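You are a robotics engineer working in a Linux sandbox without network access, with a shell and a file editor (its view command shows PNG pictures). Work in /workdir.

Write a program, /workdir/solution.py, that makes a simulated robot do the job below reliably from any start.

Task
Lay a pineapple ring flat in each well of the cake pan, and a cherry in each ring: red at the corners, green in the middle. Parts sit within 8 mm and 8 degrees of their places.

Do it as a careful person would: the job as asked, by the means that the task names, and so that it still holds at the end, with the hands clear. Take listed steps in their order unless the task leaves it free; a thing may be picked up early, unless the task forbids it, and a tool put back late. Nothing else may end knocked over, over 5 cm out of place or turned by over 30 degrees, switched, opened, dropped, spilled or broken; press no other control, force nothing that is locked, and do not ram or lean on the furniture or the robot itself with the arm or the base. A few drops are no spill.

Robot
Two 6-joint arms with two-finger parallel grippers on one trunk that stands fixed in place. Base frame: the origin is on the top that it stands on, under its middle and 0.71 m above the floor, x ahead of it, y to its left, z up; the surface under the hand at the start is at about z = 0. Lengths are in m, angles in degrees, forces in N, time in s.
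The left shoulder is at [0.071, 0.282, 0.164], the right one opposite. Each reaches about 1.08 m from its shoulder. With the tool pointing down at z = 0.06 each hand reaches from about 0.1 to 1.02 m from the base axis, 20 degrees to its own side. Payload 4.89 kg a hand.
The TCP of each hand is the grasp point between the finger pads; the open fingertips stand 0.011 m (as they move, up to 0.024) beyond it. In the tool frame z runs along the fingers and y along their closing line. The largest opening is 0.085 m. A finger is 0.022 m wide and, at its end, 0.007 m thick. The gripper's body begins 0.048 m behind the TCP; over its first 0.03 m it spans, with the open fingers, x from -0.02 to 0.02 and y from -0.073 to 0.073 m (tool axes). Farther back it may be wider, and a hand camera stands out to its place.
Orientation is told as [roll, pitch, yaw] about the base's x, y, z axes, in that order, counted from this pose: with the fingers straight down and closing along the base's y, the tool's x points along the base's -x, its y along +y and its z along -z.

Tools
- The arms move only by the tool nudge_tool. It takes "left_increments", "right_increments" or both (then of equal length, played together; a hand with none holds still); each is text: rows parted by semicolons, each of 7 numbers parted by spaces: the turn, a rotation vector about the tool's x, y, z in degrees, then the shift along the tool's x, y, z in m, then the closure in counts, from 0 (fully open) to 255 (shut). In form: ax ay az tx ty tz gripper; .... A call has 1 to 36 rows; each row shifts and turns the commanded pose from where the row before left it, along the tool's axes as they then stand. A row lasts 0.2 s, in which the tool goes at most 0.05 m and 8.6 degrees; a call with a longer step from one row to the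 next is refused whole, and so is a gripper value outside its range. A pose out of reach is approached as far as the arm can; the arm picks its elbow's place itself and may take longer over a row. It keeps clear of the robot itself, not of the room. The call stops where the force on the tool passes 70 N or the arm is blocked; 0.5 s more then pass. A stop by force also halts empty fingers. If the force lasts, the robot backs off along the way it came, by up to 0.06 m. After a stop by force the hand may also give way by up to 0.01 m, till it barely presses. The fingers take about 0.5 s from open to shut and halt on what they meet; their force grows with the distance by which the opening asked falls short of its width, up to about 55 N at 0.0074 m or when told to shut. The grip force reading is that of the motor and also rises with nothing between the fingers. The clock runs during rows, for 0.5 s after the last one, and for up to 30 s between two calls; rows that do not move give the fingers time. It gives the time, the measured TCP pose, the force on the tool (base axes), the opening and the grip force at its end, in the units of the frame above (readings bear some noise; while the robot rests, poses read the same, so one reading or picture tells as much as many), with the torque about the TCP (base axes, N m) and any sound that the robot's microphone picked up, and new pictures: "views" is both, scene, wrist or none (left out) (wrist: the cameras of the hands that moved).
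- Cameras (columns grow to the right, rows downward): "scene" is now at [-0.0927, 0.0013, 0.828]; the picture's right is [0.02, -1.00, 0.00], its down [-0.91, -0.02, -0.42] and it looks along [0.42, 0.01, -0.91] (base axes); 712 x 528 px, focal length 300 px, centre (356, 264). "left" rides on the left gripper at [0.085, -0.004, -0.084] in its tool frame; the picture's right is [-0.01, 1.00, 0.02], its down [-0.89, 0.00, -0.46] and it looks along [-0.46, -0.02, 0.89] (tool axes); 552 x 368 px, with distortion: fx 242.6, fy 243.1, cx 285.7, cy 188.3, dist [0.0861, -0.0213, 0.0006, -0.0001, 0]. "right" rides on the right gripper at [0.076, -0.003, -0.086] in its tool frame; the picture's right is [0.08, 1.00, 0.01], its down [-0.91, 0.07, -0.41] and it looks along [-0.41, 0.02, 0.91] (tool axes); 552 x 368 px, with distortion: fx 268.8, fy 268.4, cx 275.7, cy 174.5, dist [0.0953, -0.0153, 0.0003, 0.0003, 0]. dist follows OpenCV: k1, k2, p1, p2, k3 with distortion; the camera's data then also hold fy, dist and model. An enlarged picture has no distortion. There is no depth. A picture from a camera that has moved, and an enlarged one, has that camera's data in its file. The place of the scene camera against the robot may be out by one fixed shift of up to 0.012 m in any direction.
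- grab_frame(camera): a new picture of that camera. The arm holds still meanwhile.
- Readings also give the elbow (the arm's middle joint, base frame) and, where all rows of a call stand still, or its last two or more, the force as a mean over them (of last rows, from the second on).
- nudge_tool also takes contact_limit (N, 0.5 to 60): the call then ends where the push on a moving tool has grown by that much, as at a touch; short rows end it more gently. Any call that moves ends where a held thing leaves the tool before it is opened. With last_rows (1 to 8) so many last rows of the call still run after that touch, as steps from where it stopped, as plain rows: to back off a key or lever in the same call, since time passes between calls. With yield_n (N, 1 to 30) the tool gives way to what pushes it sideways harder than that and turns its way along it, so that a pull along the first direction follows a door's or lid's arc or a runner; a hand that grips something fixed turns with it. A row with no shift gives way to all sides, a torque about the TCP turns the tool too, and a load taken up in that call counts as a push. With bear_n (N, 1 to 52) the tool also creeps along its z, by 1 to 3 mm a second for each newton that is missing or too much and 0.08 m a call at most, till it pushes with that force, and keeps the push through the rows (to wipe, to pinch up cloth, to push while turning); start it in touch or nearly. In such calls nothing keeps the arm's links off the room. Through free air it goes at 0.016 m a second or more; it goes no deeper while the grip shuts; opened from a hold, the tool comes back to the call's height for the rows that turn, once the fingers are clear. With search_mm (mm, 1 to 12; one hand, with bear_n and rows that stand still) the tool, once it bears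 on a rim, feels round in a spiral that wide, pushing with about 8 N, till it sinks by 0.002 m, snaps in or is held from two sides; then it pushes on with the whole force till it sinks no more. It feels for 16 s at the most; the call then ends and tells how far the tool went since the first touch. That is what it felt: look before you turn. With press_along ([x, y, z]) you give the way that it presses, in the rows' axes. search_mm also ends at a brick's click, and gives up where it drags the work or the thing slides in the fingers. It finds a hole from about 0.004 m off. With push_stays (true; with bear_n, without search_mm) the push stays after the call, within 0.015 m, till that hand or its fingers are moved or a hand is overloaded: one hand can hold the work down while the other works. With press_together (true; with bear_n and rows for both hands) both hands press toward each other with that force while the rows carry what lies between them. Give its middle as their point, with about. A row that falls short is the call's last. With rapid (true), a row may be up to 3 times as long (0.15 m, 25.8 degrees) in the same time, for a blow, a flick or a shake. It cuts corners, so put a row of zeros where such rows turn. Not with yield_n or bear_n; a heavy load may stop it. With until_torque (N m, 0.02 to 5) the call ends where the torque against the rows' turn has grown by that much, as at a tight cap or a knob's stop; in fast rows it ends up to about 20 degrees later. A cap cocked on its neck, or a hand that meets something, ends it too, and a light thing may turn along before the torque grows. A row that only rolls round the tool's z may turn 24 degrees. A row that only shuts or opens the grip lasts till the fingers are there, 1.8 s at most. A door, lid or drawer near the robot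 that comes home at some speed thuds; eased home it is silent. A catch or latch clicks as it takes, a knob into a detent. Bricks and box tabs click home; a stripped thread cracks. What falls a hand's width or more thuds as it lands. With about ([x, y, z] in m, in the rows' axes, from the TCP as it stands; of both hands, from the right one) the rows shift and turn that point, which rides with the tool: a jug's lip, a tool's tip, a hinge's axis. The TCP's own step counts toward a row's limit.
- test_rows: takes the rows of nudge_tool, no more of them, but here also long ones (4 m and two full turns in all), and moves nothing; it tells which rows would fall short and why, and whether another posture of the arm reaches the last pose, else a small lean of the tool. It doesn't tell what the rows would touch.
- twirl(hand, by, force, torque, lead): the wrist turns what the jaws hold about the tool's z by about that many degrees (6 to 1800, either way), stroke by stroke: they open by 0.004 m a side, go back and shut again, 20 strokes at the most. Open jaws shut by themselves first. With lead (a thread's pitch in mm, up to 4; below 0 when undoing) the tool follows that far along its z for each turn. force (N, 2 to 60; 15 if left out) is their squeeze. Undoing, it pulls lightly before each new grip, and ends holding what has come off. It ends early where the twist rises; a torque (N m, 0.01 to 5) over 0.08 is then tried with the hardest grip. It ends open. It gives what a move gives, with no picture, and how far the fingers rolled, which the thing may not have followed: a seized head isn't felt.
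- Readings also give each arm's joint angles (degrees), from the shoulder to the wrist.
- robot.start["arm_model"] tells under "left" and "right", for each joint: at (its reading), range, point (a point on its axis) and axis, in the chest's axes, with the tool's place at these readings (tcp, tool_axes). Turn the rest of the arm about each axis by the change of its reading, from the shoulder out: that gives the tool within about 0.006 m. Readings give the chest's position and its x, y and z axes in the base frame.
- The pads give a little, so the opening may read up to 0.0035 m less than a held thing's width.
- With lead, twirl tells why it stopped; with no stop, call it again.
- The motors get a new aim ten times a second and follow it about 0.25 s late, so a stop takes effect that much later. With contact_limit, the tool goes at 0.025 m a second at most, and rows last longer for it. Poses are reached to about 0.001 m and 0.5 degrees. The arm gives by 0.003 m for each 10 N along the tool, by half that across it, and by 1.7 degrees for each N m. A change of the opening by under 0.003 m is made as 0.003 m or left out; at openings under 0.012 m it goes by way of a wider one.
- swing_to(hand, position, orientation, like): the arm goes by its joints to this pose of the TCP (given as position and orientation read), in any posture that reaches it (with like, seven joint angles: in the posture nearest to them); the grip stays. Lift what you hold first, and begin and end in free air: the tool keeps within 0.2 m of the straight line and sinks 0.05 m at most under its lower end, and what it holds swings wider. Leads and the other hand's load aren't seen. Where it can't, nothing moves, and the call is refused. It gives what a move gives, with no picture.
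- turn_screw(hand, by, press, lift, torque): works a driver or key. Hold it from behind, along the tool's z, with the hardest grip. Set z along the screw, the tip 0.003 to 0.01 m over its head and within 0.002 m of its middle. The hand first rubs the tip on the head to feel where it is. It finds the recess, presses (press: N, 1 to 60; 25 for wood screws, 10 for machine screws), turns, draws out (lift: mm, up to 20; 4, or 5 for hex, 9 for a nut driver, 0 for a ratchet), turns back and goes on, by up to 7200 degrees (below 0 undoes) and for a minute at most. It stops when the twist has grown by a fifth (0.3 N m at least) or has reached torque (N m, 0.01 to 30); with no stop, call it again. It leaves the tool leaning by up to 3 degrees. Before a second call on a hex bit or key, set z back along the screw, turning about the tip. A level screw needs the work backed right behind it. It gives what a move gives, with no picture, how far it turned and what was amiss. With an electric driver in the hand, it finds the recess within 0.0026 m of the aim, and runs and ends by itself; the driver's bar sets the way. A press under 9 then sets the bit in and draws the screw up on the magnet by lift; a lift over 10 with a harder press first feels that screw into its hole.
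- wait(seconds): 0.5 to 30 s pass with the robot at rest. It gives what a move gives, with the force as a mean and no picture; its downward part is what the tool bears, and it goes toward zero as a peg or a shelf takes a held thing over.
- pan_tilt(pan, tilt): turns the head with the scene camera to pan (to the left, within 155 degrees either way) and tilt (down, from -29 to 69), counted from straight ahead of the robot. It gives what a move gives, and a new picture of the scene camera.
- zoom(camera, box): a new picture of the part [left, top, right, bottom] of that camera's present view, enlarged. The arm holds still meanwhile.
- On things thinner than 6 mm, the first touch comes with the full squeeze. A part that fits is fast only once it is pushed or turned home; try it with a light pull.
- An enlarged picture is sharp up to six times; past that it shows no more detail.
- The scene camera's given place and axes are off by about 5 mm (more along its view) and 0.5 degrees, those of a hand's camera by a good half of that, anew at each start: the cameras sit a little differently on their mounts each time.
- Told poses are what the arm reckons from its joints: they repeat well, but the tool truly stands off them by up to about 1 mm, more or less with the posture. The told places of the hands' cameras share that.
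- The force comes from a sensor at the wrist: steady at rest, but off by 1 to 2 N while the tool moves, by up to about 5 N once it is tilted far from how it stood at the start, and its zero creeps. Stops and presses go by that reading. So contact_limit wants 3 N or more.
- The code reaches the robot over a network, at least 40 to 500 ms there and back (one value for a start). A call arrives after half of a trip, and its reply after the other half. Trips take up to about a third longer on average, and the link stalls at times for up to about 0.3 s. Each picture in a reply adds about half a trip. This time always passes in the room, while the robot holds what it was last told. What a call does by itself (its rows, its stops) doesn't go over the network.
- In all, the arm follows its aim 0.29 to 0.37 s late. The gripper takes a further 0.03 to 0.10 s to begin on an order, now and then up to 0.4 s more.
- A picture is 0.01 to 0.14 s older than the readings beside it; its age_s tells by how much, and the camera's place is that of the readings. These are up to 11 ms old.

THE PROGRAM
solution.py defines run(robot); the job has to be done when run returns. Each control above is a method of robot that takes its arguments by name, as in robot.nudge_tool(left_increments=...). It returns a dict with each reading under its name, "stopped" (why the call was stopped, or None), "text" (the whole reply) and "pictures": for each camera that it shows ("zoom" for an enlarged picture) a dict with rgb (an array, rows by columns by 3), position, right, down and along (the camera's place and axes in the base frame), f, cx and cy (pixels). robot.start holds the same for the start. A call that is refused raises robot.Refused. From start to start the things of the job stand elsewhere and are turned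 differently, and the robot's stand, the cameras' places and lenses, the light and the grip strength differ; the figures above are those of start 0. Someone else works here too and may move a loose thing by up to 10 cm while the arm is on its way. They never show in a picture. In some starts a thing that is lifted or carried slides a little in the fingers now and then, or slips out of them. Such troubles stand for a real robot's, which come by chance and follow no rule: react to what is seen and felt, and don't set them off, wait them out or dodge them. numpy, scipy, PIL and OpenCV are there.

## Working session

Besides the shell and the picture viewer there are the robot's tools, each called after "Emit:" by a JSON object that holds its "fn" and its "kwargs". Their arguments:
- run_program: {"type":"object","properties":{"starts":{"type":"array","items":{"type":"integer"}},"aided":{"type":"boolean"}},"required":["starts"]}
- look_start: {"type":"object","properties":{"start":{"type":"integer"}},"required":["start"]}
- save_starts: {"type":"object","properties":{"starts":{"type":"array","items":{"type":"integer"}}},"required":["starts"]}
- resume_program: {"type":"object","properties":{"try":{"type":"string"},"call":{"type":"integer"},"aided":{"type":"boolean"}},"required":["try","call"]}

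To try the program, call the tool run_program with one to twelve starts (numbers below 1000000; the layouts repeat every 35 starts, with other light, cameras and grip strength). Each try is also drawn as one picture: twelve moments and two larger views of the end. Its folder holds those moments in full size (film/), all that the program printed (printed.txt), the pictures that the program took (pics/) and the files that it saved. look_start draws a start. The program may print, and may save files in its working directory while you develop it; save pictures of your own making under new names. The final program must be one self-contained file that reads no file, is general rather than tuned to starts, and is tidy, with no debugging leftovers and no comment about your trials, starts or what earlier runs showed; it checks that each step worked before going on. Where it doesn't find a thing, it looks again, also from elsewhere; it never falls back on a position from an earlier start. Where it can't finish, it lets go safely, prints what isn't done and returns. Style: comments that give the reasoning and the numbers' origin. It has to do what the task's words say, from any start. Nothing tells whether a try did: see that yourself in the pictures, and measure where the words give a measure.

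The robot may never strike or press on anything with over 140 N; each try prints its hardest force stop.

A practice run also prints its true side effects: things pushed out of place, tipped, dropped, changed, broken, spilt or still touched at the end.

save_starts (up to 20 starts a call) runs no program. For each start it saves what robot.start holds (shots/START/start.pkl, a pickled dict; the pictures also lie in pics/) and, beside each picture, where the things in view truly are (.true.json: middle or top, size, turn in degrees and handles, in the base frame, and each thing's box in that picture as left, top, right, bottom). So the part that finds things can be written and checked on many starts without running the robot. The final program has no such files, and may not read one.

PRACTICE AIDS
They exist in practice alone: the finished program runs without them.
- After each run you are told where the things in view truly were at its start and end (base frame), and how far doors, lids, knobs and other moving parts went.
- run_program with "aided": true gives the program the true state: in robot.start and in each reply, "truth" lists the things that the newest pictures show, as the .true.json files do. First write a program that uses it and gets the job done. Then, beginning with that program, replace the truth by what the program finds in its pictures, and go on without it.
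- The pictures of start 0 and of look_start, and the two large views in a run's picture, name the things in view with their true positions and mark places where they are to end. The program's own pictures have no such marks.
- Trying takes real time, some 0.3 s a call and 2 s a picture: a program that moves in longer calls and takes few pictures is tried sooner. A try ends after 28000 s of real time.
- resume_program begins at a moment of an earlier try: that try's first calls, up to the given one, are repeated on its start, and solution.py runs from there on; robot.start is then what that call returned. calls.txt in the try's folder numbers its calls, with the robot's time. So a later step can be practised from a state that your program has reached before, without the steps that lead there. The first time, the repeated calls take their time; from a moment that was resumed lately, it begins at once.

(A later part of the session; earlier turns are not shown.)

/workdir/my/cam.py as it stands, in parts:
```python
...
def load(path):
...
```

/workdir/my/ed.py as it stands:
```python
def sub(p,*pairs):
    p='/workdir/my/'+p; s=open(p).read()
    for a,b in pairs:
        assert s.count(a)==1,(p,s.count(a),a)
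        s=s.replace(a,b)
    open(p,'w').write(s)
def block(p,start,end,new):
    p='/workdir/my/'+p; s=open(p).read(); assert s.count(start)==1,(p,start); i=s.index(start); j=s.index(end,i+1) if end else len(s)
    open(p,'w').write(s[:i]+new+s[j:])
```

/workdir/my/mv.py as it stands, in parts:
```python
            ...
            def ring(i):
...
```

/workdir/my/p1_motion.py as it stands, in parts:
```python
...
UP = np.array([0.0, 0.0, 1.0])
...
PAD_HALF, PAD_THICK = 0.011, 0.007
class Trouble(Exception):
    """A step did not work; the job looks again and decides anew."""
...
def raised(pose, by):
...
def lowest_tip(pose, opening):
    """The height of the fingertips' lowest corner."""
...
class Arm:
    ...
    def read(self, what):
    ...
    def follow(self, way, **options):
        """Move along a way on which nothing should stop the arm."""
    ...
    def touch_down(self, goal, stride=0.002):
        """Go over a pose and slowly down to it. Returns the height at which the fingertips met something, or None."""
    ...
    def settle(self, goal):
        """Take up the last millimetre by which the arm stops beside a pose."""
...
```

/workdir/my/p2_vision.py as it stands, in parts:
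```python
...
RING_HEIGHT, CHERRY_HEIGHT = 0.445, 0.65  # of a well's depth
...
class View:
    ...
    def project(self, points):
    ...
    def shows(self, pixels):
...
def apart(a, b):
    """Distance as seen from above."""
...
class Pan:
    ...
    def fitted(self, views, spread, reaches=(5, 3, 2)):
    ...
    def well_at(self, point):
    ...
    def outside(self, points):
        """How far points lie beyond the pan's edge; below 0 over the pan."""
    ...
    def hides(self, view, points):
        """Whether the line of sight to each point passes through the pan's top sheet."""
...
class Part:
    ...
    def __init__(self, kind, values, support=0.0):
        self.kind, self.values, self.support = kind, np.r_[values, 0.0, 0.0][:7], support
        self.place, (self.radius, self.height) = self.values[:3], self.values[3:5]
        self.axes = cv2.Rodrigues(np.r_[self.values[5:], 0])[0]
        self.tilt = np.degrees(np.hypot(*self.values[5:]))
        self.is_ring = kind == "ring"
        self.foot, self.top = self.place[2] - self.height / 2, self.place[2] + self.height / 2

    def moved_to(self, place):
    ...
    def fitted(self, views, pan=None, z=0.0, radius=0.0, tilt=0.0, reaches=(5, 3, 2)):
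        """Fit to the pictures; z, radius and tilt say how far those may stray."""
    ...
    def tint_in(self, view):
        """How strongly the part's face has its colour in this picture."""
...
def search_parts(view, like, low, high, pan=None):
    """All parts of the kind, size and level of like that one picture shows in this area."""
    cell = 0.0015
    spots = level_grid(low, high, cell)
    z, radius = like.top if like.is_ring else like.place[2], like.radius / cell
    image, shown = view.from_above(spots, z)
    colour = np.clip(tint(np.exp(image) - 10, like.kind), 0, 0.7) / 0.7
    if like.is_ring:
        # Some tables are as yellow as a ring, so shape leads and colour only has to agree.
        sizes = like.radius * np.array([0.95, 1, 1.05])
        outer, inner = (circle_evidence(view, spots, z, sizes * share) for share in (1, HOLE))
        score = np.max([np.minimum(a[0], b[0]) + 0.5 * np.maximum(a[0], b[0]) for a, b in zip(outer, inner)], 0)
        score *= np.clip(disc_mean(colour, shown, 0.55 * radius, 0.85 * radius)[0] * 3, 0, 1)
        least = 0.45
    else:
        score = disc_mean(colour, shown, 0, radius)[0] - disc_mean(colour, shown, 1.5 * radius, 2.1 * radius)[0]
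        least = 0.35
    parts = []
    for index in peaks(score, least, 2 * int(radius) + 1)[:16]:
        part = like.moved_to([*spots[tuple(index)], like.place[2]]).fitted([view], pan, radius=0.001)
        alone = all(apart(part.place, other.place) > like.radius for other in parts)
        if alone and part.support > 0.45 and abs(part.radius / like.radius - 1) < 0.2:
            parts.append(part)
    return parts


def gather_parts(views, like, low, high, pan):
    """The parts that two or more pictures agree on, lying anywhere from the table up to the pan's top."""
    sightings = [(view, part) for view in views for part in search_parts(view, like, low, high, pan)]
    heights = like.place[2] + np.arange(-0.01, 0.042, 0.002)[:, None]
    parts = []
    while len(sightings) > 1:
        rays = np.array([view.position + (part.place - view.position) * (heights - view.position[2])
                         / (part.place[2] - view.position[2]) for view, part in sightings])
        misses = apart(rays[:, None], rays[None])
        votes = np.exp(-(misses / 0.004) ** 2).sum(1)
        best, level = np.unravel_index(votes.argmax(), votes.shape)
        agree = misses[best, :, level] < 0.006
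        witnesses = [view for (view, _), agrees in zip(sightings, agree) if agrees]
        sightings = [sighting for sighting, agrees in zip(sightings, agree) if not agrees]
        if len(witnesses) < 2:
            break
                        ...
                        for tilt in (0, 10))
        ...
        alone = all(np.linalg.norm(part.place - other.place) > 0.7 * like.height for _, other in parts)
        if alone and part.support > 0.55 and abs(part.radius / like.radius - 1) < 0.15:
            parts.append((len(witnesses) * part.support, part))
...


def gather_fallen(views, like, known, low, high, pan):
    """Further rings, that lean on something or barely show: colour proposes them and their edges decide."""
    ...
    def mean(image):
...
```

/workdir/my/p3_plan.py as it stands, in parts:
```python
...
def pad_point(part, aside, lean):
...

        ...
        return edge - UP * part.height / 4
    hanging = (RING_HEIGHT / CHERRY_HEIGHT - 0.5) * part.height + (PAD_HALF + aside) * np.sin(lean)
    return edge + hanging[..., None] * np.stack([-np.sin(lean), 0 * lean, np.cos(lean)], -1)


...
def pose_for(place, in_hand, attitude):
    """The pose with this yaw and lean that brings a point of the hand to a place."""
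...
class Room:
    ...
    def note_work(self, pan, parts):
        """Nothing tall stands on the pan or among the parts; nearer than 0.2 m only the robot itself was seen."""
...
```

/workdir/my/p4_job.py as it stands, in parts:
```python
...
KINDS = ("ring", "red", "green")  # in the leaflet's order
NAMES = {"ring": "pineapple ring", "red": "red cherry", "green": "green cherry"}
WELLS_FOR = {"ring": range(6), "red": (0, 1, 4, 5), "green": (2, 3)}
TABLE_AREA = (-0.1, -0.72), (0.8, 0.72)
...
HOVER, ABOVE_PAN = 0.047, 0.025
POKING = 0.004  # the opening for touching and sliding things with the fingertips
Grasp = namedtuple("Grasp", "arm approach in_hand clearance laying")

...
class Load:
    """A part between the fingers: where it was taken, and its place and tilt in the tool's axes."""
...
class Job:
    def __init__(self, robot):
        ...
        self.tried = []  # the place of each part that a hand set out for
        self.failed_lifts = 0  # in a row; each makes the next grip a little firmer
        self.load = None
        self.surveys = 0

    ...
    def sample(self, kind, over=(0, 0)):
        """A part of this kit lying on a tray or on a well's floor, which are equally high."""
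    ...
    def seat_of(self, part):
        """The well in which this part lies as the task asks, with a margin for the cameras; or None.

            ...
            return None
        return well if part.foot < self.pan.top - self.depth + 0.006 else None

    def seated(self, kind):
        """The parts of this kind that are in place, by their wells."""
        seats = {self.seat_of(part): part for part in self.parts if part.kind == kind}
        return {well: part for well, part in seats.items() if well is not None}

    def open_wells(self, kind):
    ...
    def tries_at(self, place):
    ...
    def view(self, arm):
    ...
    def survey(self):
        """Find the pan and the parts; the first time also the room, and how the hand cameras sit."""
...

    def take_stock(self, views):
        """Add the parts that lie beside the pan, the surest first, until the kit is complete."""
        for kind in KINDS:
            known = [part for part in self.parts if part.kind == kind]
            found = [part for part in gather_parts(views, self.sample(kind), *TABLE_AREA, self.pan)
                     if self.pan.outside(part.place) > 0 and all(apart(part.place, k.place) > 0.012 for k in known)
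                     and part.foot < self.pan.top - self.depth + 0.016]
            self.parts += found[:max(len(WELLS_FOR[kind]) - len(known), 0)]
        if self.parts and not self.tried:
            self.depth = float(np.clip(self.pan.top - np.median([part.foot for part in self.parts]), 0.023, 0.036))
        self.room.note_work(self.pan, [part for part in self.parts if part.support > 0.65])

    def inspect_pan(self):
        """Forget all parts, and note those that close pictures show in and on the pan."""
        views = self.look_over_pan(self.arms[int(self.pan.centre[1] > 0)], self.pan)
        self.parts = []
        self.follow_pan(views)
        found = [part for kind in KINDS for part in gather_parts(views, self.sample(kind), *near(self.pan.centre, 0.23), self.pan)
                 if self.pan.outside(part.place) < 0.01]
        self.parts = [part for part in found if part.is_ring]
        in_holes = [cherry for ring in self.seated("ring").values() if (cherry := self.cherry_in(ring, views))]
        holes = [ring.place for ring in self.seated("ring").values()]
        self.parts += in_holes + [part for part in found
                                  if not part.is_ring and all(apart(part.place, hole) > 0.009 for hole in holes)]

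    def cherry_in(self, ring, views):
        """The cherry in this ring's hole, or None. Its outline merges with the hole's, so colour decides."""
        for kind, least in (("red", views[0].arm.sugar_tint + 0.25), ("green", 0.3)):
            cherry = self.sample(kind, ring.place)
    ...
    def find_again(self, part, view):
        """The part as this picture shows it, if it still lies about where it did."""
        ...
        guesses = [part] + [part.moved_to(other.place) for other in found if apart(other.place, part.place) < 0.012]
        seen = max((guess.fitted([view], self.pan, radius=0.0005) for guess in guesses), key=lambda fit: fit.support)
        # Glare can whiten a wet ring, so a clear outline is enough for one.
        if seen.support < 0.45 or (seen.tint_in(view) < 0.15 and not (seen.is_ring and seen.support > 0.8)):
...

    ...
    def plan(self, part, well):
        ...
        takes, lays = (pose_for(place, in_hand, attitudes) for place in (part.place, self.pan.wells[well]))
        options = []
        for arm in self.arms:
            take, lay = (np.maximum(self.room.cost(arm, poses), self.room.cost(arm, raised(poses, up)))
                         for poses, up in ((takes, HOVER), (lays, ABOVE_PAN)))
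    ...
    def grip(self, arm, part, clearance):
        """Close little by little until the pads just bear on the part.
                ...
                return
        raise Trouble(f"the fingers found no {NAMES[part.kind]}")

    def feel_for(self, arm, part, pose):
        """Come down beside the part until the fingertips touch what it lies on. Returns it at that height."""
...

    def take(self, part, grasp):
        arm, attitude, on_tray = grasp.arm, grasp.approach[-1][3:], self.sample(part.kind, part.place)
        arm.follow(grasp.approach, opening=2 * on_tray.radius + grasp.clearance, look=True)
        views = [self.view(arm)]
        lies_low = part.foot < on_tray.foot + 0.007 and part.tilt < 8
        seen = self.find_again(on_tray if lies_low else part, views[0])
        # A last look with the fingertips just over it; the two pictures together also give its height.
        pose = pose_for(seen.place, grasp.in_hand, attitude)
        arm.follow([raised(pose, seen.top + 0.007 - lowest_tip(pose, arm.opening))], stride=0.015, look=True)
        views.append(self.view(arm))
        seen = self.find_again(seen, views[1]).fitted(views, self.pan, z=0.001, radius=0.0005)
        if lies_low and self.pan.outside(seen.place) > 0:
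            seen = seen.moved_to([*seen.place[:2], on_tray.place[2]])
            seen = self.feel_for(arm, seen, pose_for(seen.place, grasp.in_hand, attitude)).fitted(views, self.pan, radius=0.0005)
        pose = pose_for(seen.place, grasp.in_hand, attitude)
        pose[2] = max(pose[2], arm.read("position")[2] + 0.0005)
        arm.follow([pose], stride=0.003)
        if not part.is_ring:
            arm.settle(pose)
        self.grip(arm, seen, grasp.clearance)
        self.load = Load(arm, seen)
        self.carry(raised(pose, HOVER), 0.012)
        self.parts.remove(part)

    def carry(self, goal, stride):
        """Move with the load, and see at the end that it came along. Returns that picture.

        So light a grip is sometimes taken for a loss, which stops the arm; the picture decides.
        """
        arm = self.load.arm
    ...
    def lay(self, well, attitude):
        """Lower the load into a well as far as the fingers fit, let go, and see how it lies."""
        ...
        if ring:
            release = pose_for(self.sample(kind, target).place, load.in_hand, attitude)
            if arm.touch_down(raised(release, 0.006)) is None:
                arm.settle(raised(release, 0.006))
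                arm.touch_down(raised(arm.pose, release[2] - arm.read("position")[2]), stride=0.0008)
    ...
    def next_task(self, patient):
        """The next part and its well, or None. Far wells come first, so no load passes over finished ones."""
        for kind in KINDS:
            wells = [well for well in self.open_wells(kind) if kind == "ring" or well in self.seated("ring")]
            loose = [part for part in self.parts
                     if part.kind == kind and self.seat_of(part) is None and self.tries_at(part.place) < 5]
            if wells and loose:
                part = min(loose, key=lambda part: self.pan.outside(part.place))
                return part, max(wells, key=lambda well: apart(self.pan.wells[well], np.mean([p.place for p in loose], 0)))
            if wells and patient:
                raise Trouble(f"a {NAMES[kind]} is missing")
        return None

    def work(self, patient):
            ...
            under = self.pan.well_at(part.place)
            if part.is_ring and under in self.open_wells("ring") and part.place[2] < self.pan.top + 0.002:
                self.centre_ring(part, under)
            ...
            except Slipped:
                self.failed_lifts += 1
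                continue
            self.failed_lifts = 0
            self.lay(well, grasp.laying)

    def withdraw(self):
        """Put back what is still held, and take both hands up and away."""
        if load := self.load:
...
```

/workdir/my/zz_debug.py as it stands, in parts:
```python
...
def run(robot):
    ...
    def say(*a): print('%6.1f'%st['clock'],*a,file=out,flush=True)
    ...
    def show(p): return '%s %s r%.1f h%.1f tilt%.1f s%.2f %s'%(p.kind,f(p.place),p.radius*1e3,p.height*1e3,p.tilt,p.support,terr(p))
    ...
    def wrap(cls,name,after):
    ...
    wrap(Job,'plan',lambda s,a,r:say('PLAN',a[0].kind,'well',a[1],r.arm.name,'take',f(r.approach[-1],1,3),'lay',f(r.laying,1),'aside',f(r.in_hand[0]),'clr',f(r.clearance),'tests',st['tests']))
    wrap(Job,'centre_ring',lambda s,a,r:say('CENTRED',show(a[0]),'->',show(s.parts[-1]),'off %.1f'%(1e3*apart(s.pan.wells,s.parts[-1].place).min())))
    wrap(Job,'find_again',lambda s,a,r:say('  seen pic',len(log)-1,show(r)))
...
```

View /workdir/my/a.png

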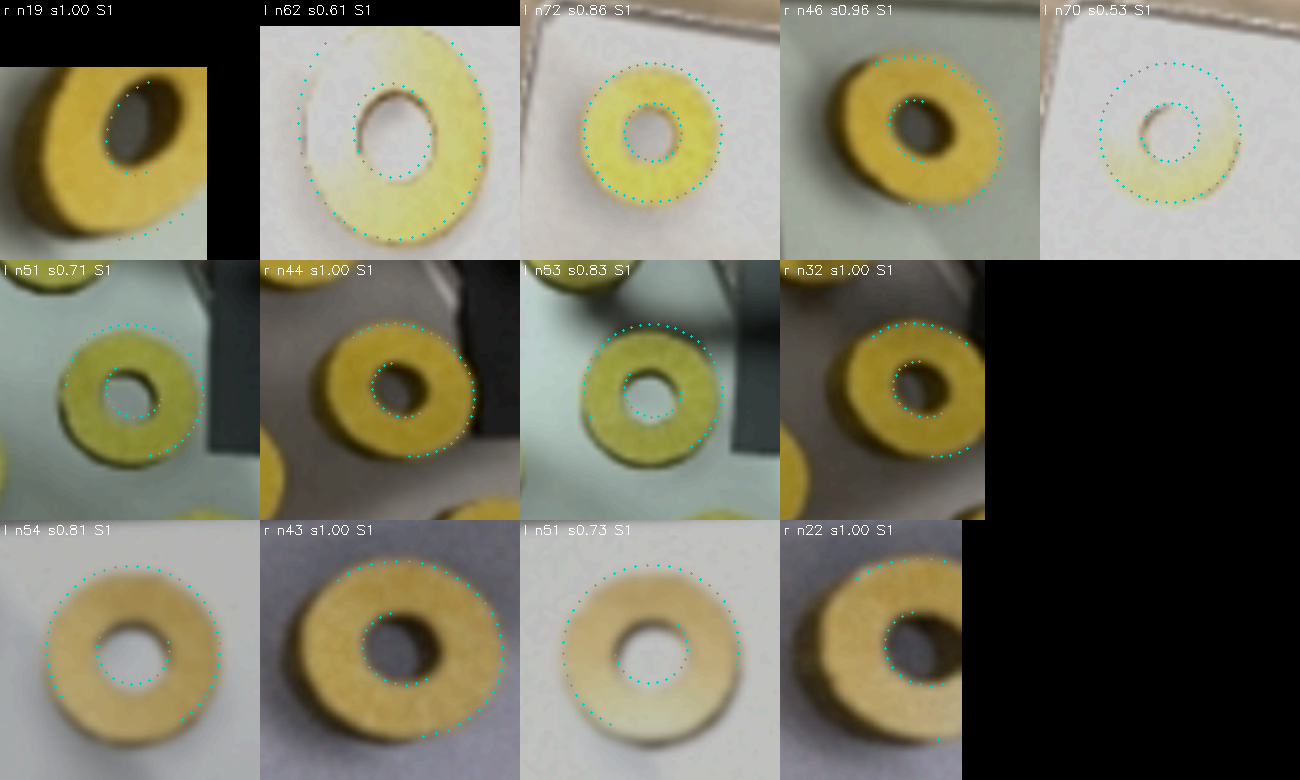

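```bash
cd /workdir/my; cat > e.py <<'E'
from ed import *
sub('p2_vision.py',
("""        self.foot, self.top = self.place[2] - self.height / 2, self.place[2] + self.height / 2
""","""        extent = self.height / 2 * abs(self.axes[2, 2]) + self.radius * np.hypot(*self.axes[:2, 2])
        self.foot, self.top = self.place[2] - extent, self.place[2] + extent
"""),
("z, radius = like.top if like.is_ring else like.place[2], like.radius / cell","z, radius = like.place[2] + like.is_ring * like.height / 2, like.radius / cell"),
("if alone and part.support > 0.55 and abs(part.radius / like.radius - 1) < 0.15:","if alone and part.support > 0.45 and abs(part.radius / like.radius - 1) < 0.15:"))
sub('p4_job.py',
("return well if part.foot < self.pan.top - self.depth + 0.006 else None","return well if part.place[2] < self.sample(part.kind).place[2] + 0.006 else None"),
("        self.failed_lifts = 0  # in a row; each makes the next grip a little firmer\n","        self.approaches = []  # the poses from which hands came down on parts\n        self.failed_lifts = 0  # in a row; each makes the next grip a little deeper and firmer\n"),
("                 if self.pan.outside(part.place) < 0.01]","                 if self.pan.outside(part.place) < 0.01 and part.support > 0.55]"),
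("""        options = []
        for arm in self.arms:
""","""        # Glare or a rim would spoil a second try from the same side as well.
        for earlier in self.approaches:
            fingers = fingers + 3 * (apart(earlier, takes) < 0.015) * np.exp(-((attitudes[:, 0] - earlier[3]) / 40) ** 2)
        options = []
        for arm in self.arms:
"""),
("""        raise Trouble(f"the fingers found no {NAMES[part.kind]}")""","""        self.failed_lifts += 1
        raise Trouble(f"the fingers found no {NAMES[part.kind]}")"""),
("""        seen = max((guess.fitted([view], self.pan, radius=0.0005) for guess in guesses), key=lambda fit: fit.support)
""","""        if part.tilt > 8:
            guesses.append(part.fitted([view], self.pan, z=0.002, tilt=5, reaches=(12, 8, 5)))
        seen = max((guess.fitted([view], self.pan, radius=0.0005) for guess in guesses), key=lambda fit: fit.support)
"""),
("""                part = min(loose, key=lambda part: self.pan.outside(part.place))
                return part, max(wells, key=lambda well: apart(self.pan.wells[well], np.mean([p.place for p in loose], 0)))
""","""                part = min(loose, key=lambda part: self.pan.outside(part.place))
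                part = max((p for p in loose if apart(p.place, part.place) < 2 * part.radius), key=lambda p: p.place[2])
                wells = [well for well in wells if well != self.pan.well_at(part.place)] or wells
                return part, max(wells, key=lambda well: apart(self.pan.wells[well], np.mean([p.place for p in loose], 0)))
"""),
("""        \"\"\"The next part and its well, or None. Far wells come first, so no load passes over finished ones.\"\"\"""",
"""        \"\"\"The next part and its well, or None.

        Of a heap the top comes first. So do far wells, so that no load passes over finished ones.
        \"\"\""""),
("""            if part.is_ring and under in self.open_wells("ring") and part.place[2] < self.pan.top + 0.002:""",
"""            if part.is_ring and under in self.open_wells("ring") and part.foot < self.sample("ring").place[2]:"""),
("""            self.lay(well, grasp.laying)
""","""            self.lay(well, grasp.laying)
            if under is not None:
                self.survey()  # it may have hidden something in that well
"""),
)
s=open('p4_job.py').read(); a=s.index('    def take_stock'); b=s.index('    def inspect_pan')
s=s[:a]+'''    def take_stock(self, views):
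        """Add the parts that lie beside the pan; if rings are still missing, also those that lean anywhere."""
        for kind in KINDS:
            like = self.sample(kind)
            self.add(part for part in gather_parts(views, like, *TABLE_AREA, self.pan)
                     if self.pan.outside(part.place) > 0 and part.foot < like.foot + 0.016 and self.is_real(part, views))
        if self.parts and not self.tried:
            self.depth = float(np.clip(self.pan.top - np.median([part.foot for part in self.parts]), 0.023, 0.036))
        self.room.note_work(self.pan, [part for part in self.parts if part.support > 0.65])
        if len(rings := self.of_kind("ring")) < 6:
            visited = np.array([*self.pan.wells, *self.tried, *(ring.place for ring in rings)])[:, :2]
            self.add(gather_fallen(views, self.sample("ring"), rings, visited.min(0) - 0.12, visited.max(0) + 0.12, self.pan))

    def is_real(self, part, views):
        """A part printed on the leaflet may fit two pictures by chance, but the others show no colour there."""
        tints = [part.tint_in(view) for view in views
                 if view.shows(view.project(part.place)) and not self.pan.hides(view, part.place[None])[0]]
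        return np.median(tints or [0]) > 0.42 or (part.is_ring and part.support > 0.7)

    def add(self, parts):
        """Note these parts in their order until the kit is complete, except those that were given up."""
        for part in parts:
            known = self.of_kind(part.kind)
            new = all(np.linalg.norm(part.place - other.place) > 0.01 for other in known)
            if new and len(known) < len(WELLS_FOR[part.kind]) and self.tries_at(part.place) < TRIES:
                self.parts.append(part)

'''+s[b:]
a=s.index('    def take(self'); b=s.index('    def carry')
s=s[:a]+'''    def take(self, part, grasp):
        arm, attitude, on_tray = grasp.arm, grasp.approach[-1][3:], self.sample(part.kind, part.place)
        in_hand = grasp.in_hand - UP * 0.0015 * min(self.failed_lifts, 3)
        lies_low = part.place[2] < on_tray.place[2] + 0.007 and part.tilt < 8 and self.pan.outside(part.place) > 0
        self.approaches.append(grasp.approach[-1])
        arm.follow(grasp.approach, opening=2 * on_tray.radius + grasp.clearance, look=True)
        views = [self.view(arm)]
        seen = self.find_again(on_tray if lies_low else part, views[0])
        # A last look with the fingertips just over it.
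        pose = pose_for(seen.place, in_hand, attitude)
        arm.follow([raised(pose, seen.top + 0.007 - lowest_tip(pose, arm.opening))], stride=0.015, look=True)
        views.append(self.view(arm))
        seen = self.find_again(seen, views[1])
        if lies_low:
            seen = self.feel_for(arm, seen, pose_for(seen.place, in_hand, attitude)).fitted(views, self.pan, radius=0.0005)
        else:
            seen = seen.fitted(views, self.pan, z=0.002, radius=0.0005)
            arm.touch_down(raised(pose_for(seen.place, in_hand, attitude), -0.001))
        pose = pose_for(seen.place, in_hand, attitude)
        pose[2] = max(pose[2], arm.read("position")[2] + 0.0005)
        arm.follow([pose], stride=0.003)
        if not part.is_ring:
            arm.settle(pose)
        self.grip(arm, seen, grasp.clearance)
        self.load = Load(arm, seen)
        self.carry(raised(pose, HOVER), 0.012)
        self.parts.remove(part)

'''+s[b:]
open('p4_job.py','w').write(s)
sub('p4_job.py',("""    def seated(self, kind):
""","""    def of_kind(self, kind):
        return [part for part in self.parts if part.kind == kind]

    def seated(self, kind):
"""),
("for part in self.parts if part.kind == kind}","for part in self.of_kind(kind)}"),
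("""            loose = [part for part in self.parts
                     if part.kind == kind and self.seat_of(part) is None and self.tries_at(part.place) < 5]""",
"""            loose = [part for part in self.of_kind(kind) if self.seat_of(part) is None and self.tries_at(part.place) < TRIES]"""),
("Grasp = namedtuple","TRIES = 5  # at one spot\nGrasp = namedtuple"))
sub('p3_plan.py',("hanging = (RING_HEIGHT / CHERRY_HEIGHT - 0.5) * part.height + (PAD_HALF + aside) * np.sin(lean)","hanging = (RING_HEIGHT / CHERRY_HEIGHT - 0.5) * part.height + 0 * lean"))
E
python3 e.py; sed -n '/^def pad_point/,/^def around/p' p3_plan.py
```

```text
def pad_point(part, aside, lean):
    """Where the part's middle lies in the hand, when it is taken this far aside from the pads' middle.

    A ring's side is round, so the pads reach half way from its middle to its foot. A cherry topples if it
    falls more than 2 mm, and the fingers do not fit into a ring: it is taken just a ring's height over its foot.
    """
    aside, lean = np.broadcast_arrays(aside, np.radians(lean))
    edge = np.stack([aside, 0 * aside, 0 * aside + tip_reach(2 * part.radius)], -1)
    if part.is_ring:
        return edge - UP * part.height / 4
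    hanging = (RING_HEIGHT / CHERRY_HEIGHT - 0.5) * part.height + 0 * lean
    return edge + hanging[..., None] * np.stack([-np.sin(lean), 0 * lean, np.cos(lean)], -1)


def around(pose, margin):
```

```bash
cd /workdir/my; cat > e.py <<'E'
from ed import *
sub('p3_plan.py',("part.height + 0 * lean","part.height + (PAD_HALF + aside) * np.sin(lean) / 2"),
("it is taken just a ring's height over its foot.\n","it is taken just a ring's height over its foot.\n    Much higher it is squeezed out, so a leaning pad's low corner is only half made up for.\n"))
sub('p4_job.py',("""            release = pose_for(self.sample(kind, target).place, load.in_hand, attitude)
""","""            release = pose_for(self.sample(kind, target).place, load.in_hand, attitude)
            release[2] += max(ring.top - lowest_tip(release, arm.opening), 0)
"""))
sub('zz_debug.py',("    wrap(Job,'centre_ring'","    wrap(Job,'add',lambda s,a,r:isinstance(a[0],list) and say('FALLEN',*[show(p) for p in a[0]]))\n    wrap(Job,'centre_ring'"))
E
python3 e.py; echo 'DROP=(.55,.3,4); SEED=2' > zz_drop.py; ./build.sh zz_debug.py zz_drop.py
```

```text
1469 ../solution.py
```

Emit:
{"fn": "run_program", "kwargs": {"starts": [1,4,5,6,8,10,12,15], "aided": true}}

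```text
start 1: the program ran to its end; ended at 1107 s after 436 calls; force stops 0; side effects: none; picture: runs/024_start1/film.png
truly, at the start (base frame, m): grey cake pan middle [0.325, -0.023, 0.01], turned -80.0 degrees; pineapple ring middle [0.172, 0.297, 0.004], turned 99.0 degrees; pineapple ring middle [0.185, 0.209, 0.004], turned 146.0 degrees; pineapple ring middle [0.256, 0.31, 0.004], turned -167.0 degrees; pineapple ring middle [0.269, 0.221, 0.004], turned -120.0 degrees; pineapple ring middle [0.34, 0.322, 0.004], turned -73.0 degrees; pineapple ring middle [0.353, 0.234, 0.004], turned -26.0 degrees; red cherry middle [0.25, -0.291, 0.007], turned 54.0 degrees; green cherry middle [0.329, -0.337, 0.007], turned -134.0 degrees; red cherry middle [0.271, -0.339, 0.007], turned -52.0 degrees; red cherry middle [0.378, -0.265, 0.007], turned -70.0 degrees; green cherry middle [0.384, -0.317, 0.007], turned 79.0 degrees; red cherry middle [0.284, -0.276, 0.007], turned 175.0 degrees; lid middle [0.494, 0.284, 0.084], turned 177.0 degrees; lid middle [0.505, -0.463, 0.1], turned 133.0 degrees; spice jar middle [0.494, 0.284, 0.042], turned 177.0 degrees
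truly, at the end (base frame, m): grey cake pan middle [0.325, -0.023, 0.01], turned -80.0 degrees; pineapple ring middle [0.261, 0.065, 0.004], turned 98.0 degrees; pineapple ring middle [0.293, -0.127, 0.004], turned 146.0 degrees; pineapple ring middle [0.278, -0.032, 0.004], turned -167.0 degrees; pineapple ring middle [0.373, -0.015, 0.004], turned -104.0 degrees; pineapple ring middle [0.39, -0.111, 0.004], turned -82.0 degrees; pineapple ring middle [0.356, 0.081, 0.004], turned -20.0 degrees; red cherry middle [0.39, -0.111, 0.007], turned 53.0 degrees; green cherry middle [0.278, -0.031, 0.007], turned -132.0 degrees; red cherry middle [0.295, -0.127, 0.007], turned -51.0 degrees; red cherry middle [0.262, 0.064, 0.007], turned -71.0 degrees; green cherry middle [0.374, -0.015, 0.007], turned 79.0 degrees; red cherry middle [0.356, 0.081, 0.007], turned 179.0 degrees
Looking again: a pineapple ring slipped out
Looking again: a pineapple ring slipped out
Looking again: a pineapple ring slipped out
Looking again: a pineapple ring slipped out
Done: each well holds its ring and its cherry.

start 4: the program ran to its end; ended at 1270 s after 457 calls; force stops 0; side effects: none; picture: runs/024_start4/film.png
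truly, at the start (base frame, m): grey cake pan middle [0.281, 0.029, 0.012], turned -93.0 degrees; pineapple ring middle [0.199, 0.371, 0.006], turned 86.0 degrees; pineapple ring middle [0.192, 0.285, 0.006], turned 133.0 degrees; pineapple ring middle [0.283, 0.364, 0.006], turned 180.0 degrees; pineapple ring middle [0.276, 0.278, 0.006], turned -133.0 degrees; pineapple ring middle [0.367, 0.358, 0.006], turned -86.0 degrees; pineapple ring middle [0.36, 0.272, 0.006], turned -39.0 degrees; red cherry middle [0.281, -0.329, 0.009], turned -60.0 degrees; green cherry middle [0.221, -0.3, 0.009], turned -66.0 degrees; red cherry middle [0.358, -0.279, 0.009], turned -53.0 degrees; red cherry middle [0.245, -0.346, 0.009], turned -29.0 degrees; green cherry middle [0.263, -0.295, 0.009], turned 63.0 degrees; red cherry middle [0.343, -0.358, 0.009], turned 5.0 degrees; cake leaflet middle [0.542, -0.083, 0.12], turned -92.0 degrees; large steel tray middle [0.279, 0.321, 0.0], turned -94.0 degrees; small steel tray middle [0.294, -0.317, 0.0], turned -81.0 degrees
truly, at the end (base frame, m): grey cake pan middle [0.28, 0.032, 0.012], turned -93.0 degrees; pineapple ring middle [0.244, 0.119, 0.006], turned 86.0 degrees; pineapple ring middle [0.319, -0.057, 0.006], turned 137.0 degrees; pineapple ring middle [0.328, 0.114, 0.006], turned 179.0 degrees; pineapple ring middle [0.232, -0.053, 0.006], turned -136.0 degrees; pineapple ring middle [0.24, 0.032, 0.006], turned -105.0 degrees; pineapple ring middle [0.325, 0.028, 0.006], turned -29.0 degrees; red cherry middle [0.329, 0.115, 0.009], turned -61.0 degrees; green cherry middle [0.239, 0.033, 0.009], turned -66.0 degrees; red cherry middle [0.244, 0.12, 0.009], turned -54.0 degrees; red cherry middle [0.231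, -0.052, 0.009], turned -28.0 degrees; green cherry middle [0.325, 0.029, 0.009], turned 61.0 degrees; red cherry middle [0.319, -0.056, 0.009], turned 5.0 degrees
Looking again: a pineapple ring slipped out
Looking again: a pineapple ring slipped out
Looking again: a pineapple ring is not where it was
Looking again: a pineapple ring slipped out
Looking again: a pineapple ring slipped out
Done: each well holds its ring and its cherry.

start 5: the program ran to its end; ended at 1707 s after 621 calls; force stops 0; side effects: none; picture: runs/024_start5/film.png
truly, at the start (base frame, m): grey cake pan middle [0.315, -0.008, 0.007], turned -129.0 degrees; pineapple ring middle [0.202, 0.338, 0.002], turned 93.0 degrees; pineapple ring middle [0.207, 0.246, 0.002], turned 140.0 degrees; pineapple ring middle [0.295, 0.343, 0.002], turned -173.0 degrees; pineapple ring middle [0.301, 0.252, 0.002], turned -126.0 degrees; pineapple ring middle [0.389, 0.348, 0.002], turned -79.0 degrees; pineapple ring middle [0.394, 0.257, 0.002], turned -32.0 degrees; green cherry middle [0.196, -0.275, 0.005], turned -179.0 degrees; lid middle [0.558, 0.422, 0.08], turned -41.0 degrees; stoneware crock middle [0.434, -0.281, 0.044], turned 27.0 degrees; spice jar middle [0.558, 0.422, 0.039], turned -41.0 degrees; cake leaflet middle [0.585, 0.031, 0.115], turned -90.0 degrees; small steel tray middle [0.269, -0.297, -0.004], turned -77.0 degrees; large steel tray middle [0.298, 0.297, -0.004], turned -87.0 degrees
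truly, at the end (base frame, m): grey cake pan middle [0.316, -0.009, 0.007], turned -129.0 degrees; pineapple ring middle [0.281, 0.019, 0.002], turned 92.0 degrees; pineapple ring middle [0.34, 0.089, 0.002], turned 142.0 degrees; pineapple ring middle [0.352, -0.037, 0.002], turned -159.0 degrees; pineapple ring middle [0.297, -0.107, 0.002], turned -125.0 degrees; pineapple ring middle [0.409, 0.034, 0.002], turned -68.0 degrees; pineapple ring middle [0.225, -0.051, 0.002], turned -32.0 degrees; red cherry middle [0.227, -0.05, 0.005], turned -140.0 degrees; green cherry middle [0.351, -0.036, 0.005], turned -119.0 degrees; red cherry middle [0.339, 0.089, 0.005], turned 116.0 degrees; red cherry middle [0.409, 0.035, 0.005], turned 180.0 degrees; green cherry middle [0.282, 0.019, 0.005], turned 88.0 degrees; red cherry middle [0.296, -0.105, 0.005], turned 126.0 degrees
truly, parts that move: microwave start button slides from 0 (shut) to 2 (open) mm: -0 at the start, -0 to -0 on the way, -0 at the end; microwave stop button slides from 0 (shut) to 2 (open) mm: -0 at the start, -0 to -0 on the way, -0 at the end; microwave time dial turns from 0 (shut) to 330 (open) degrees: 0 at the start, 0 to 0 on the way, 0 at the end
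Looking again: a pineapple ring slipped out
Looking again: a pineapple ring is not where it was
Looking again: a pineapple ring is not where it was
Looking again: a pineapple ring did not come to lie in its place
Looking again: a pineapple ring slipped out
Looking again: a pineapple ring slipped out
Looking again: a red cherry slipped out
Looking again: something is in the way of a red cherry
Looking again: a red cherry is missing
Looking again: a red cherry is missing
Looking again: a red cherry is missing
Done: each well holds its ring and its cherry.

start 6: the program ran to its end; ended at 1112 s after 397 calls; force stops 0; side effects: none; picture: runs/024_start6/film.png
truly, at the start (base frame, m): grey cake pan middle [0.311, -0.036, 0.011], turned 137.0 degrees; pineapple ring middle [0.246, 0.328, 0.006], turned 96.0 degrees; pineapple ring middle [0.255, 0.237, 0.006], turned 143.0 degrees; pineapple ring middle [0.339, 0.337, 0.006], turned -170.0 degrees; pineapple ring middle [0.348, 0.246, 0.006], turned -123.0 degrees; pineapple ring middle [0.432, 0.346, 0.006], turned -76.0 degrees; pineapple ring middle [0.44, 0.255, 0.006], turned -29.0 degrees; green cherry middle [0.3, -0.341, 0.009], turned -122.0 degrees; red cherry middle [0.289, -0.379, 0.009], turned 166.0 degrees; red cherry middle [0.227, -0.37, 0.009], turned 10.0 degrees; red cherry middle [0.265, -0.32, 0.009], turned -72.0 degrees; lid middle [0.599, -0.392, 0.108], turned 51.0 degrees; lid middle [0.424, -0.398, 0.108], turned 24.0 degrees; tea tin middle [0.599, -0.392, 0.056], turned 51.0 degrees; tea tin middle [0.424, -0.398, 0.056], turned 24.0 degrees; cake leaflet middle [0.611, -0.025, 0.125], turned -93.0 degrees
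truly, at the end (base frame, m): grey cake pan middle [0.311, -0.036, 0.011], turned 137.0 degrees; pineapple ring middle [0.271, 0.068, 0.006], turned 99.0 degrees; pineapple ring middle [0.349, -0.139, 0.006], turned 143.0 degrees; pineapple ring middle [0.419, -0.066, 0.006], turned -171.0 degrees; pineapple ring middle [0.278, -0.072, 0.006], turned -122.0 degrees; pineapple ring middle [0.345, 0.001, 0.006], turned -77.0 degrees; pineapple ring middle [0.205, -0.004, 0.006], turned -30.0 degrees; red cherry middle [0.42, -0.066, 0.009], turned -46.0 degrees; green cherry middle [0.345, 0.002, 0.009], turned -121.0 degrees; red cherry middle [0.206, -0.004, 0.009], turned 168.0 degrees; red cherry middle [0.349, -0.139, 0.009], turned 9.0 degrees; green cherry middle [0.278, -0.072, 0.009], turned -61.0 degrees; red cherry middle [0.271, 0.068, 0.009], turned -75.0 degrees
Looking again: a pineapple ring slipped out
Looking again: a pineapple ring slipped out
Looking again: a red cherry is not where it was
Done: each well holds its ring and its cherry.

start 8: the program ran to its end; ended at 1880 s after 646 calls; force stops 0; side effects: none; picture: runs/024_start8/film.png
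truly, at the start (base frame, m): grey cake pan middle [0.271, -0.123, 0.008], turned -98.0 degrees; pineapple ring middle [0.216, 0.276, 0.003], turned 68.0 degrees; pineapple ring middle [0.181, 0.192, 0.003], turned 115.0 degrees; pineapple ring middle [0.295, 0.243, 0.003], turned 162.0 degrees; pineapple ring middle [0.26, 0.159, 0.003], turned -151.0 degrees; pineapple ring middle [0.374, 0.21, 0.003], turned -104.0 degrees; pineapple ring middle [0.339, 0.127, 0.003], turned -57.0 degrees; red cherry middle [0.286, -0.39, 0.006], turned -110.0 degrees; green cherry middle [0.318, -0.453, 0.006], turned -170.0 degrees; red cherry middle [0.282, -0.444, 0.006], turned 19.0 degrees; red cherry middle [0.332, -0.394, 0.006], turned -33.0 degrees; green cherry middle [0.366, -0.471, 0.006], turned -58.0 degrees; red cherry middle [0.39, -0.416, 0.006], turned -31.0 degrees; lid middle [0.517, -0.493, 0.082], turned -81.0 degrees; spice jar middle [0.517, -0.493, 0.04], turned -81.0 degrees; cake leaflet middle [0.523, -0.053, 0.112], turned -95.0 degrees
truly, at the end (base frame, m): grey cake pan middle [0.289, -0.125, 0.008], turned -96.0 degrees; pineapple ring middle [0.333, -0.13, 0.039], turned 61.0 degrees; pineapple ring middle [0.326, -0.216, 0.003], turned 115.0 degrees; pineapple ring middle [0.333, -0.13, 0.027], turned 165.0 degrees; pineapple ring middle [0.332, -0.133, 0.015], turned -146.0 degrees; pineapple ring middle [0.234, -0.208, 0.003], turned -105.0 degrees; pineapple ring middle [0.336, -0.125, 0.003], turned -64.0 degrees; red cherry middle [0.286, -0.39, 0.006], turned -110.0 degrees; green cherry middle [0.318, -0.453, 0.006], turned -170.0 degrees; red cherry middle [0.282, -0.444, 0.006], turned 19.0 degrees; red cherry middle [0.332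, -0.394, 0.006], turned -33.0 degrees; green cherry middle [0.366, -0.471, 0.006], turned -58.0 degrees; red cherry middle [0.39, -0.416, 0.006], turned -31.0 degrees
truly, parts that move: microwave start button slides from 0 (shut) to 2 (open) mm: -0 at the start, -0 to -0 on the way, -0 at the end
Looking again: a pineapple ring slipped out
Looking again: a pineapple ring slipped out
Looking again: the fingers found no pineapple ring
Looking again: the fingers found no pineapple ring
Looking again: the fingers found no pineapple ring
Looking again: a pineapple ring slipped out
Looking again: a pineapple ring is not where it was
Looking again: a pineapple ring slipped out
Looking again: a pineapple ring is not where it was
Looking again: a pineapple ring is not where it was
Looking again: the fingers found no pineapple ring
Looking again: something is in the way of a pineapple ring
Looking again: something is in the way of a pineapple ring
Looking again: a pineapple ring is not where it was
Looking again: a pineapple ring is missing
Looking again: a pineapple ring is missing
Not in place: 4 x pineapple ring, 4 x red cherry, 2 x green cherry

start 10: the program ran to its end; ended at 1198 s after 443 calls; force stops 0; side effects: none; picture: runs/024_start10/film.png
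truly, at the start (base frame, m): grey cake pan middle [0.348, -0.052, 0.014], turned -73.0 degrees; pineapple ring middle [0.235, 0.336, 0.008], turned 95.0 degrees; pineapple ring middle [0.244, 0.231, 0.008], turned 142.0 degrees; pineapple ring middle [0.336, 0.345, 0.008], turned -171.0 degrees; pineapple ring middle [0.345, 0.24, 0.008], turned -124.0 degrees; pineapple ring middle [0.437, 0.353, 0.008], turned -77.0 degrees; pineapple ring middle [0.446, 0.249, 0.008], turned -30.0 degrees; red cherry middle [0.361, -0.296, 0.012], turned 68.0 degrees; green cherry middle [0.457, -0.377, 0.012], turned -2.0 degrees; red cherry middle [0.376, -0.359, 0.012], turned -11.0 degrees; red cherry middle [0.514, -0.289, 0.012], turned 7.0 degrees; green cherry middle [0.488, -0.36, 0.012], turned 21.0 degrees; red cherry middle [0.432, -0.294, 0.012], turned 1.0 degrees; lid middle [0.612, -0.45, 0.095], turned -139.0 degrees; spice jar middle [0.612, -0.45, 0.049], turned -139.0 degrees; tumbler middle [0.643, 0.319, 0.045], turned -80.0 degrees
truly, at the end (base frame, m): grey cake pan middle [0.348, -0.052, 0.014], turned -73.0 degrees; pineapple ring middle [0.366, 0.05, 0.008], turned 65.0 degrees; pineapple ring middle [0.304, -0.066, 0.008], turned 141.0 degrees; pineapple ring middle [0.277, 0.023, 0.008], turned -172.0 degrees; pineapple ring middle [0.422, -0.126, 0.008], turned -124.0 degrees; pineapple ring middle [0.393, -0.036, 0.008], turned -65.0 degrees; pineapple ring middle [0.331, -0.153, 0.008], turned -30.0 degrees; red cherry middle [0.365, 0.05, 0.012], turned 69.0 degrees; green cherry middle [0.394, -0.035, 0.012], turned 14.0 degrees; red cherry middle [0.422, -0.126, 0.012], turned 34.0 degrees; red cherry middle [0.33, -0.153, 0.012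], turned -7.0 degrees; green cherry middle [0.304, -0.066, 0.012], turned 20.0 degrees; red cherry middle [0.278, 0.023, 0.012], turned 2.0 degrees
Looking again: a pineapple ring slipped out
Looking again: a pineapple ring slipped out
Looking again: a pineapple ring slipped out
Looking again: a pineapple ring is not where it was
Looking again: a pineapple ring slipped out
Done: each well holds its ring and its cherry.

start 12: the program ran to its end; ended at 2105 s after 690 calls; force stops 0; side effects: none; picture: runs/024_start12/film.png
truly, at the start (base frame, m): grey cake pan middle [0.31, 0.084, 0.01], turned -92.0 degrees; pineapple ring middle [0.239, 0.472, 0.003], turned 93.0 degrees; pineapple ring middle [0.245, 0.372, 0.003], turned 140.0 degrees; pineapple ring middle [0.339, 0.478, 0.003], turned -173.0 degrees; pineapple ring middle [0.345, 0.378, 0.003], turned -126.0 degrees; pineapple ring middle [0.44, 0.483, 0.003], turned -79.0 degrees; pineapple ring middle [0.446, 0.384, 0.003], turned -32.0 degrees; red cherry middle [0.281, -0.287, 0.007], turned -7.0 degrees; green cherry middle [0.414, -0.328, 0.007], turned 166.0 degrees; red cherry middle [0.323, -0.32, 0.007], turned 111.0 degrees; red cherry middle [0.355, -0.309, 0.007], turned -101.0 degrees; green cherry middle [0.419, -0.224, 0.007], turned -84.0 degrees; red cherry middle [0.362, -0.243, 0.007], turned 14.0 degrees; microwave start button middle [0.222, 0.807, 0.221], slid to -0.0 (shut 0.0, open 0.002); lid middle [0.168, 0.61, 0.091], turned 39.0 degrees; spice jar middle [0.168, 0.61, 0.045], turned 39.0 degrees
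truly, at the end (base frame, m): grey cake pan middle [0.311, 0.08, 0.01], turned -93.0 degrees; pineapple ring middle [0.361, 0.078, 0.004], turned 90.0 degrees; pineapple ring middle [0.252, -0.02, 0.004], turned 139.0 degrees; pineapple ring middle [0.366, 0.182, 0.004], turned -173.0 degrees; pineapple ring middle [0.356, -0.025, 0.004], turned -124.0 degrees; pineapple ring middle [0.264, 0.191, 0.004], turned -90.0 degrees; pineapple ring middle [0.26, 0.082, 0.004], turned -32.0 degrees; red cherry middle [0.367, 0.184, 0.007], turned -8.0 degrees; green cherry middle [0.361, 0.077, 0.007], turned -166.0 degrees; red cherry middle [0.356, -0.024, 0.007], turned 108.0 degrees; red cherry middle [0.253, -0.02, 0.007], turned -99.0 degrees; green cherry middle [0.26, 0.081, 0.007], turned -83.0 degrees; red cherry middle [0.265, 0.191, 0.007], turned 14.0 degrees
truly, parts that move: microwave start button slides from 0 (shut) to 2 (open) mm: -0 at the start, -0 to -0 on the way, -0 at the end
Looking again: a pineapple ring slipped out
Looking again: a pineapple ring slipped out
Looking again: a pineapple ring slipped out
Looking again: a pineapple ring is not where it was
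Looking again: a pineapple ring is not where it was
Looking again: a pineapple ring is not where it was
Looking again: a pineapple ring is not where it was
Looking again: a pineapple ring is not where it was
Looking again: a pineapple ring slipped out
Looking again: the fingers found no pineapple ring
Looking again: a pineapple ring did not come to lie in its place
Looking again: a pineapple ring slipped out
Looking again: a red cherry did not come to lie in its place
Done: each well holds its ring and its cherry.

start 15: the program ran to its end; ended at 2059 s after 632 calls; force stops 0; side effects: none; picture: runs/024_start15/film.png
truly, at the start (base frame, m): grey cake pan middle [0.239, -0.097, 0.01], turned -148.0 degrees; pineapple ring middle [0.257, 0.238, 0.005], turned 97.0 degrees; pineapple ring middle [0.267, 0.15, 0.005], turned 144.0 degrees; pineapple ring middle [0.342, 0.247, 0.005], turned -169.0 degrees; pineapple ring middle [0.352, 0.16, 0.005], turned -122.0 degrees; pineapple ring middle [0.427, 0.257, 0.005], turned -75.0 degrees; pineapple ring middle [0.437, 0.17, 0.005], turned -28.0 degrees; red cherry middle [0.25, -0.334, 0.008], turned -164.0 degrees; green cherry middle [0.326, -0.378, 0.008], turned 12.0 degrees; red cherry middle [0.27, -0.366, 0.008], turned 80.0 degrees; red cherry middle [0.328, -0.321, 0.008], turned -136.0 degrees; green cherry middle [0.37, -0.373, 0.008], turned 126.0 degrees; red cherry middle [0.363, -0.321, 0.008], turned -159.0 degrees; cake leaflet middle [0.587, -0.112, 0.122], turned -95.0 degrees; large steel tray middle [0.347, 0.204, -0.001], turned -83.0 degrees; small steel tray middle [0.315, -0.354, -0.001], turned -95.0 degrees
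truly, at the end (base frame, m): grey cake pan middle [0.252, -0.074, 0.01], turned -146.0 degrees; pineapple ring middle [0.278, -0.11, 0.005], turned 95.0 degrees; pineapple ring middle [0.199, -0.162, 0.005], turned 146.0 degrees; pineapple ring middle [0.148, -0.087, 0.005], turned 178.0 degrees; pineapple ring middle [0.301, 0.016, 0.005], turned -114.0 degrees; pineapple ring middle [0.226, -0.034, 0.005], turned -75.0 degrees; pineapple ring middle [0.304, 0.008, 0.017], turned -22.0 degrees; red cherry middle [0.147, -0.089, 0.008], turned -162.0 degrees; green cherry middle [0.226, -0.034, 0.008], turned 8.0 degrees; red cherry middle [0.271, -0.366, 0.008], turned 79.0 degrees; red cherry middle [0.199, -0.164, 0.008], turned -137.0 degrees; green cherry middle [0.278, -0.112, 0.008], turned 125.0 degrees; red cherry middle [0.363, -0.321, 0.008], turned -159.0 degrees
Looking again: a pineapple ring slipped out
Looking again: a pineapple ring slipped out
Looking again: a pineapple ring slipped out
Looking again: a pineapple ring is not where it was
Looking again: a pineapple ring is not where it was
Looking again: a pineapple ring is not where it was
Looking again: a pineapple ring is missing
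Looking again: a pineapple ring is missing
Looking again: a pineapple ring is missing
Looking again: a red cherry slipped out
Looking again: a pineapple ring is missing
Looking again: a pineapple ring is missing
Looking again: a pineapple ring is missing
Looking again: a pineapple ring is missing
Not in place: 2 x pineapple ring, 2 x red cherry
```

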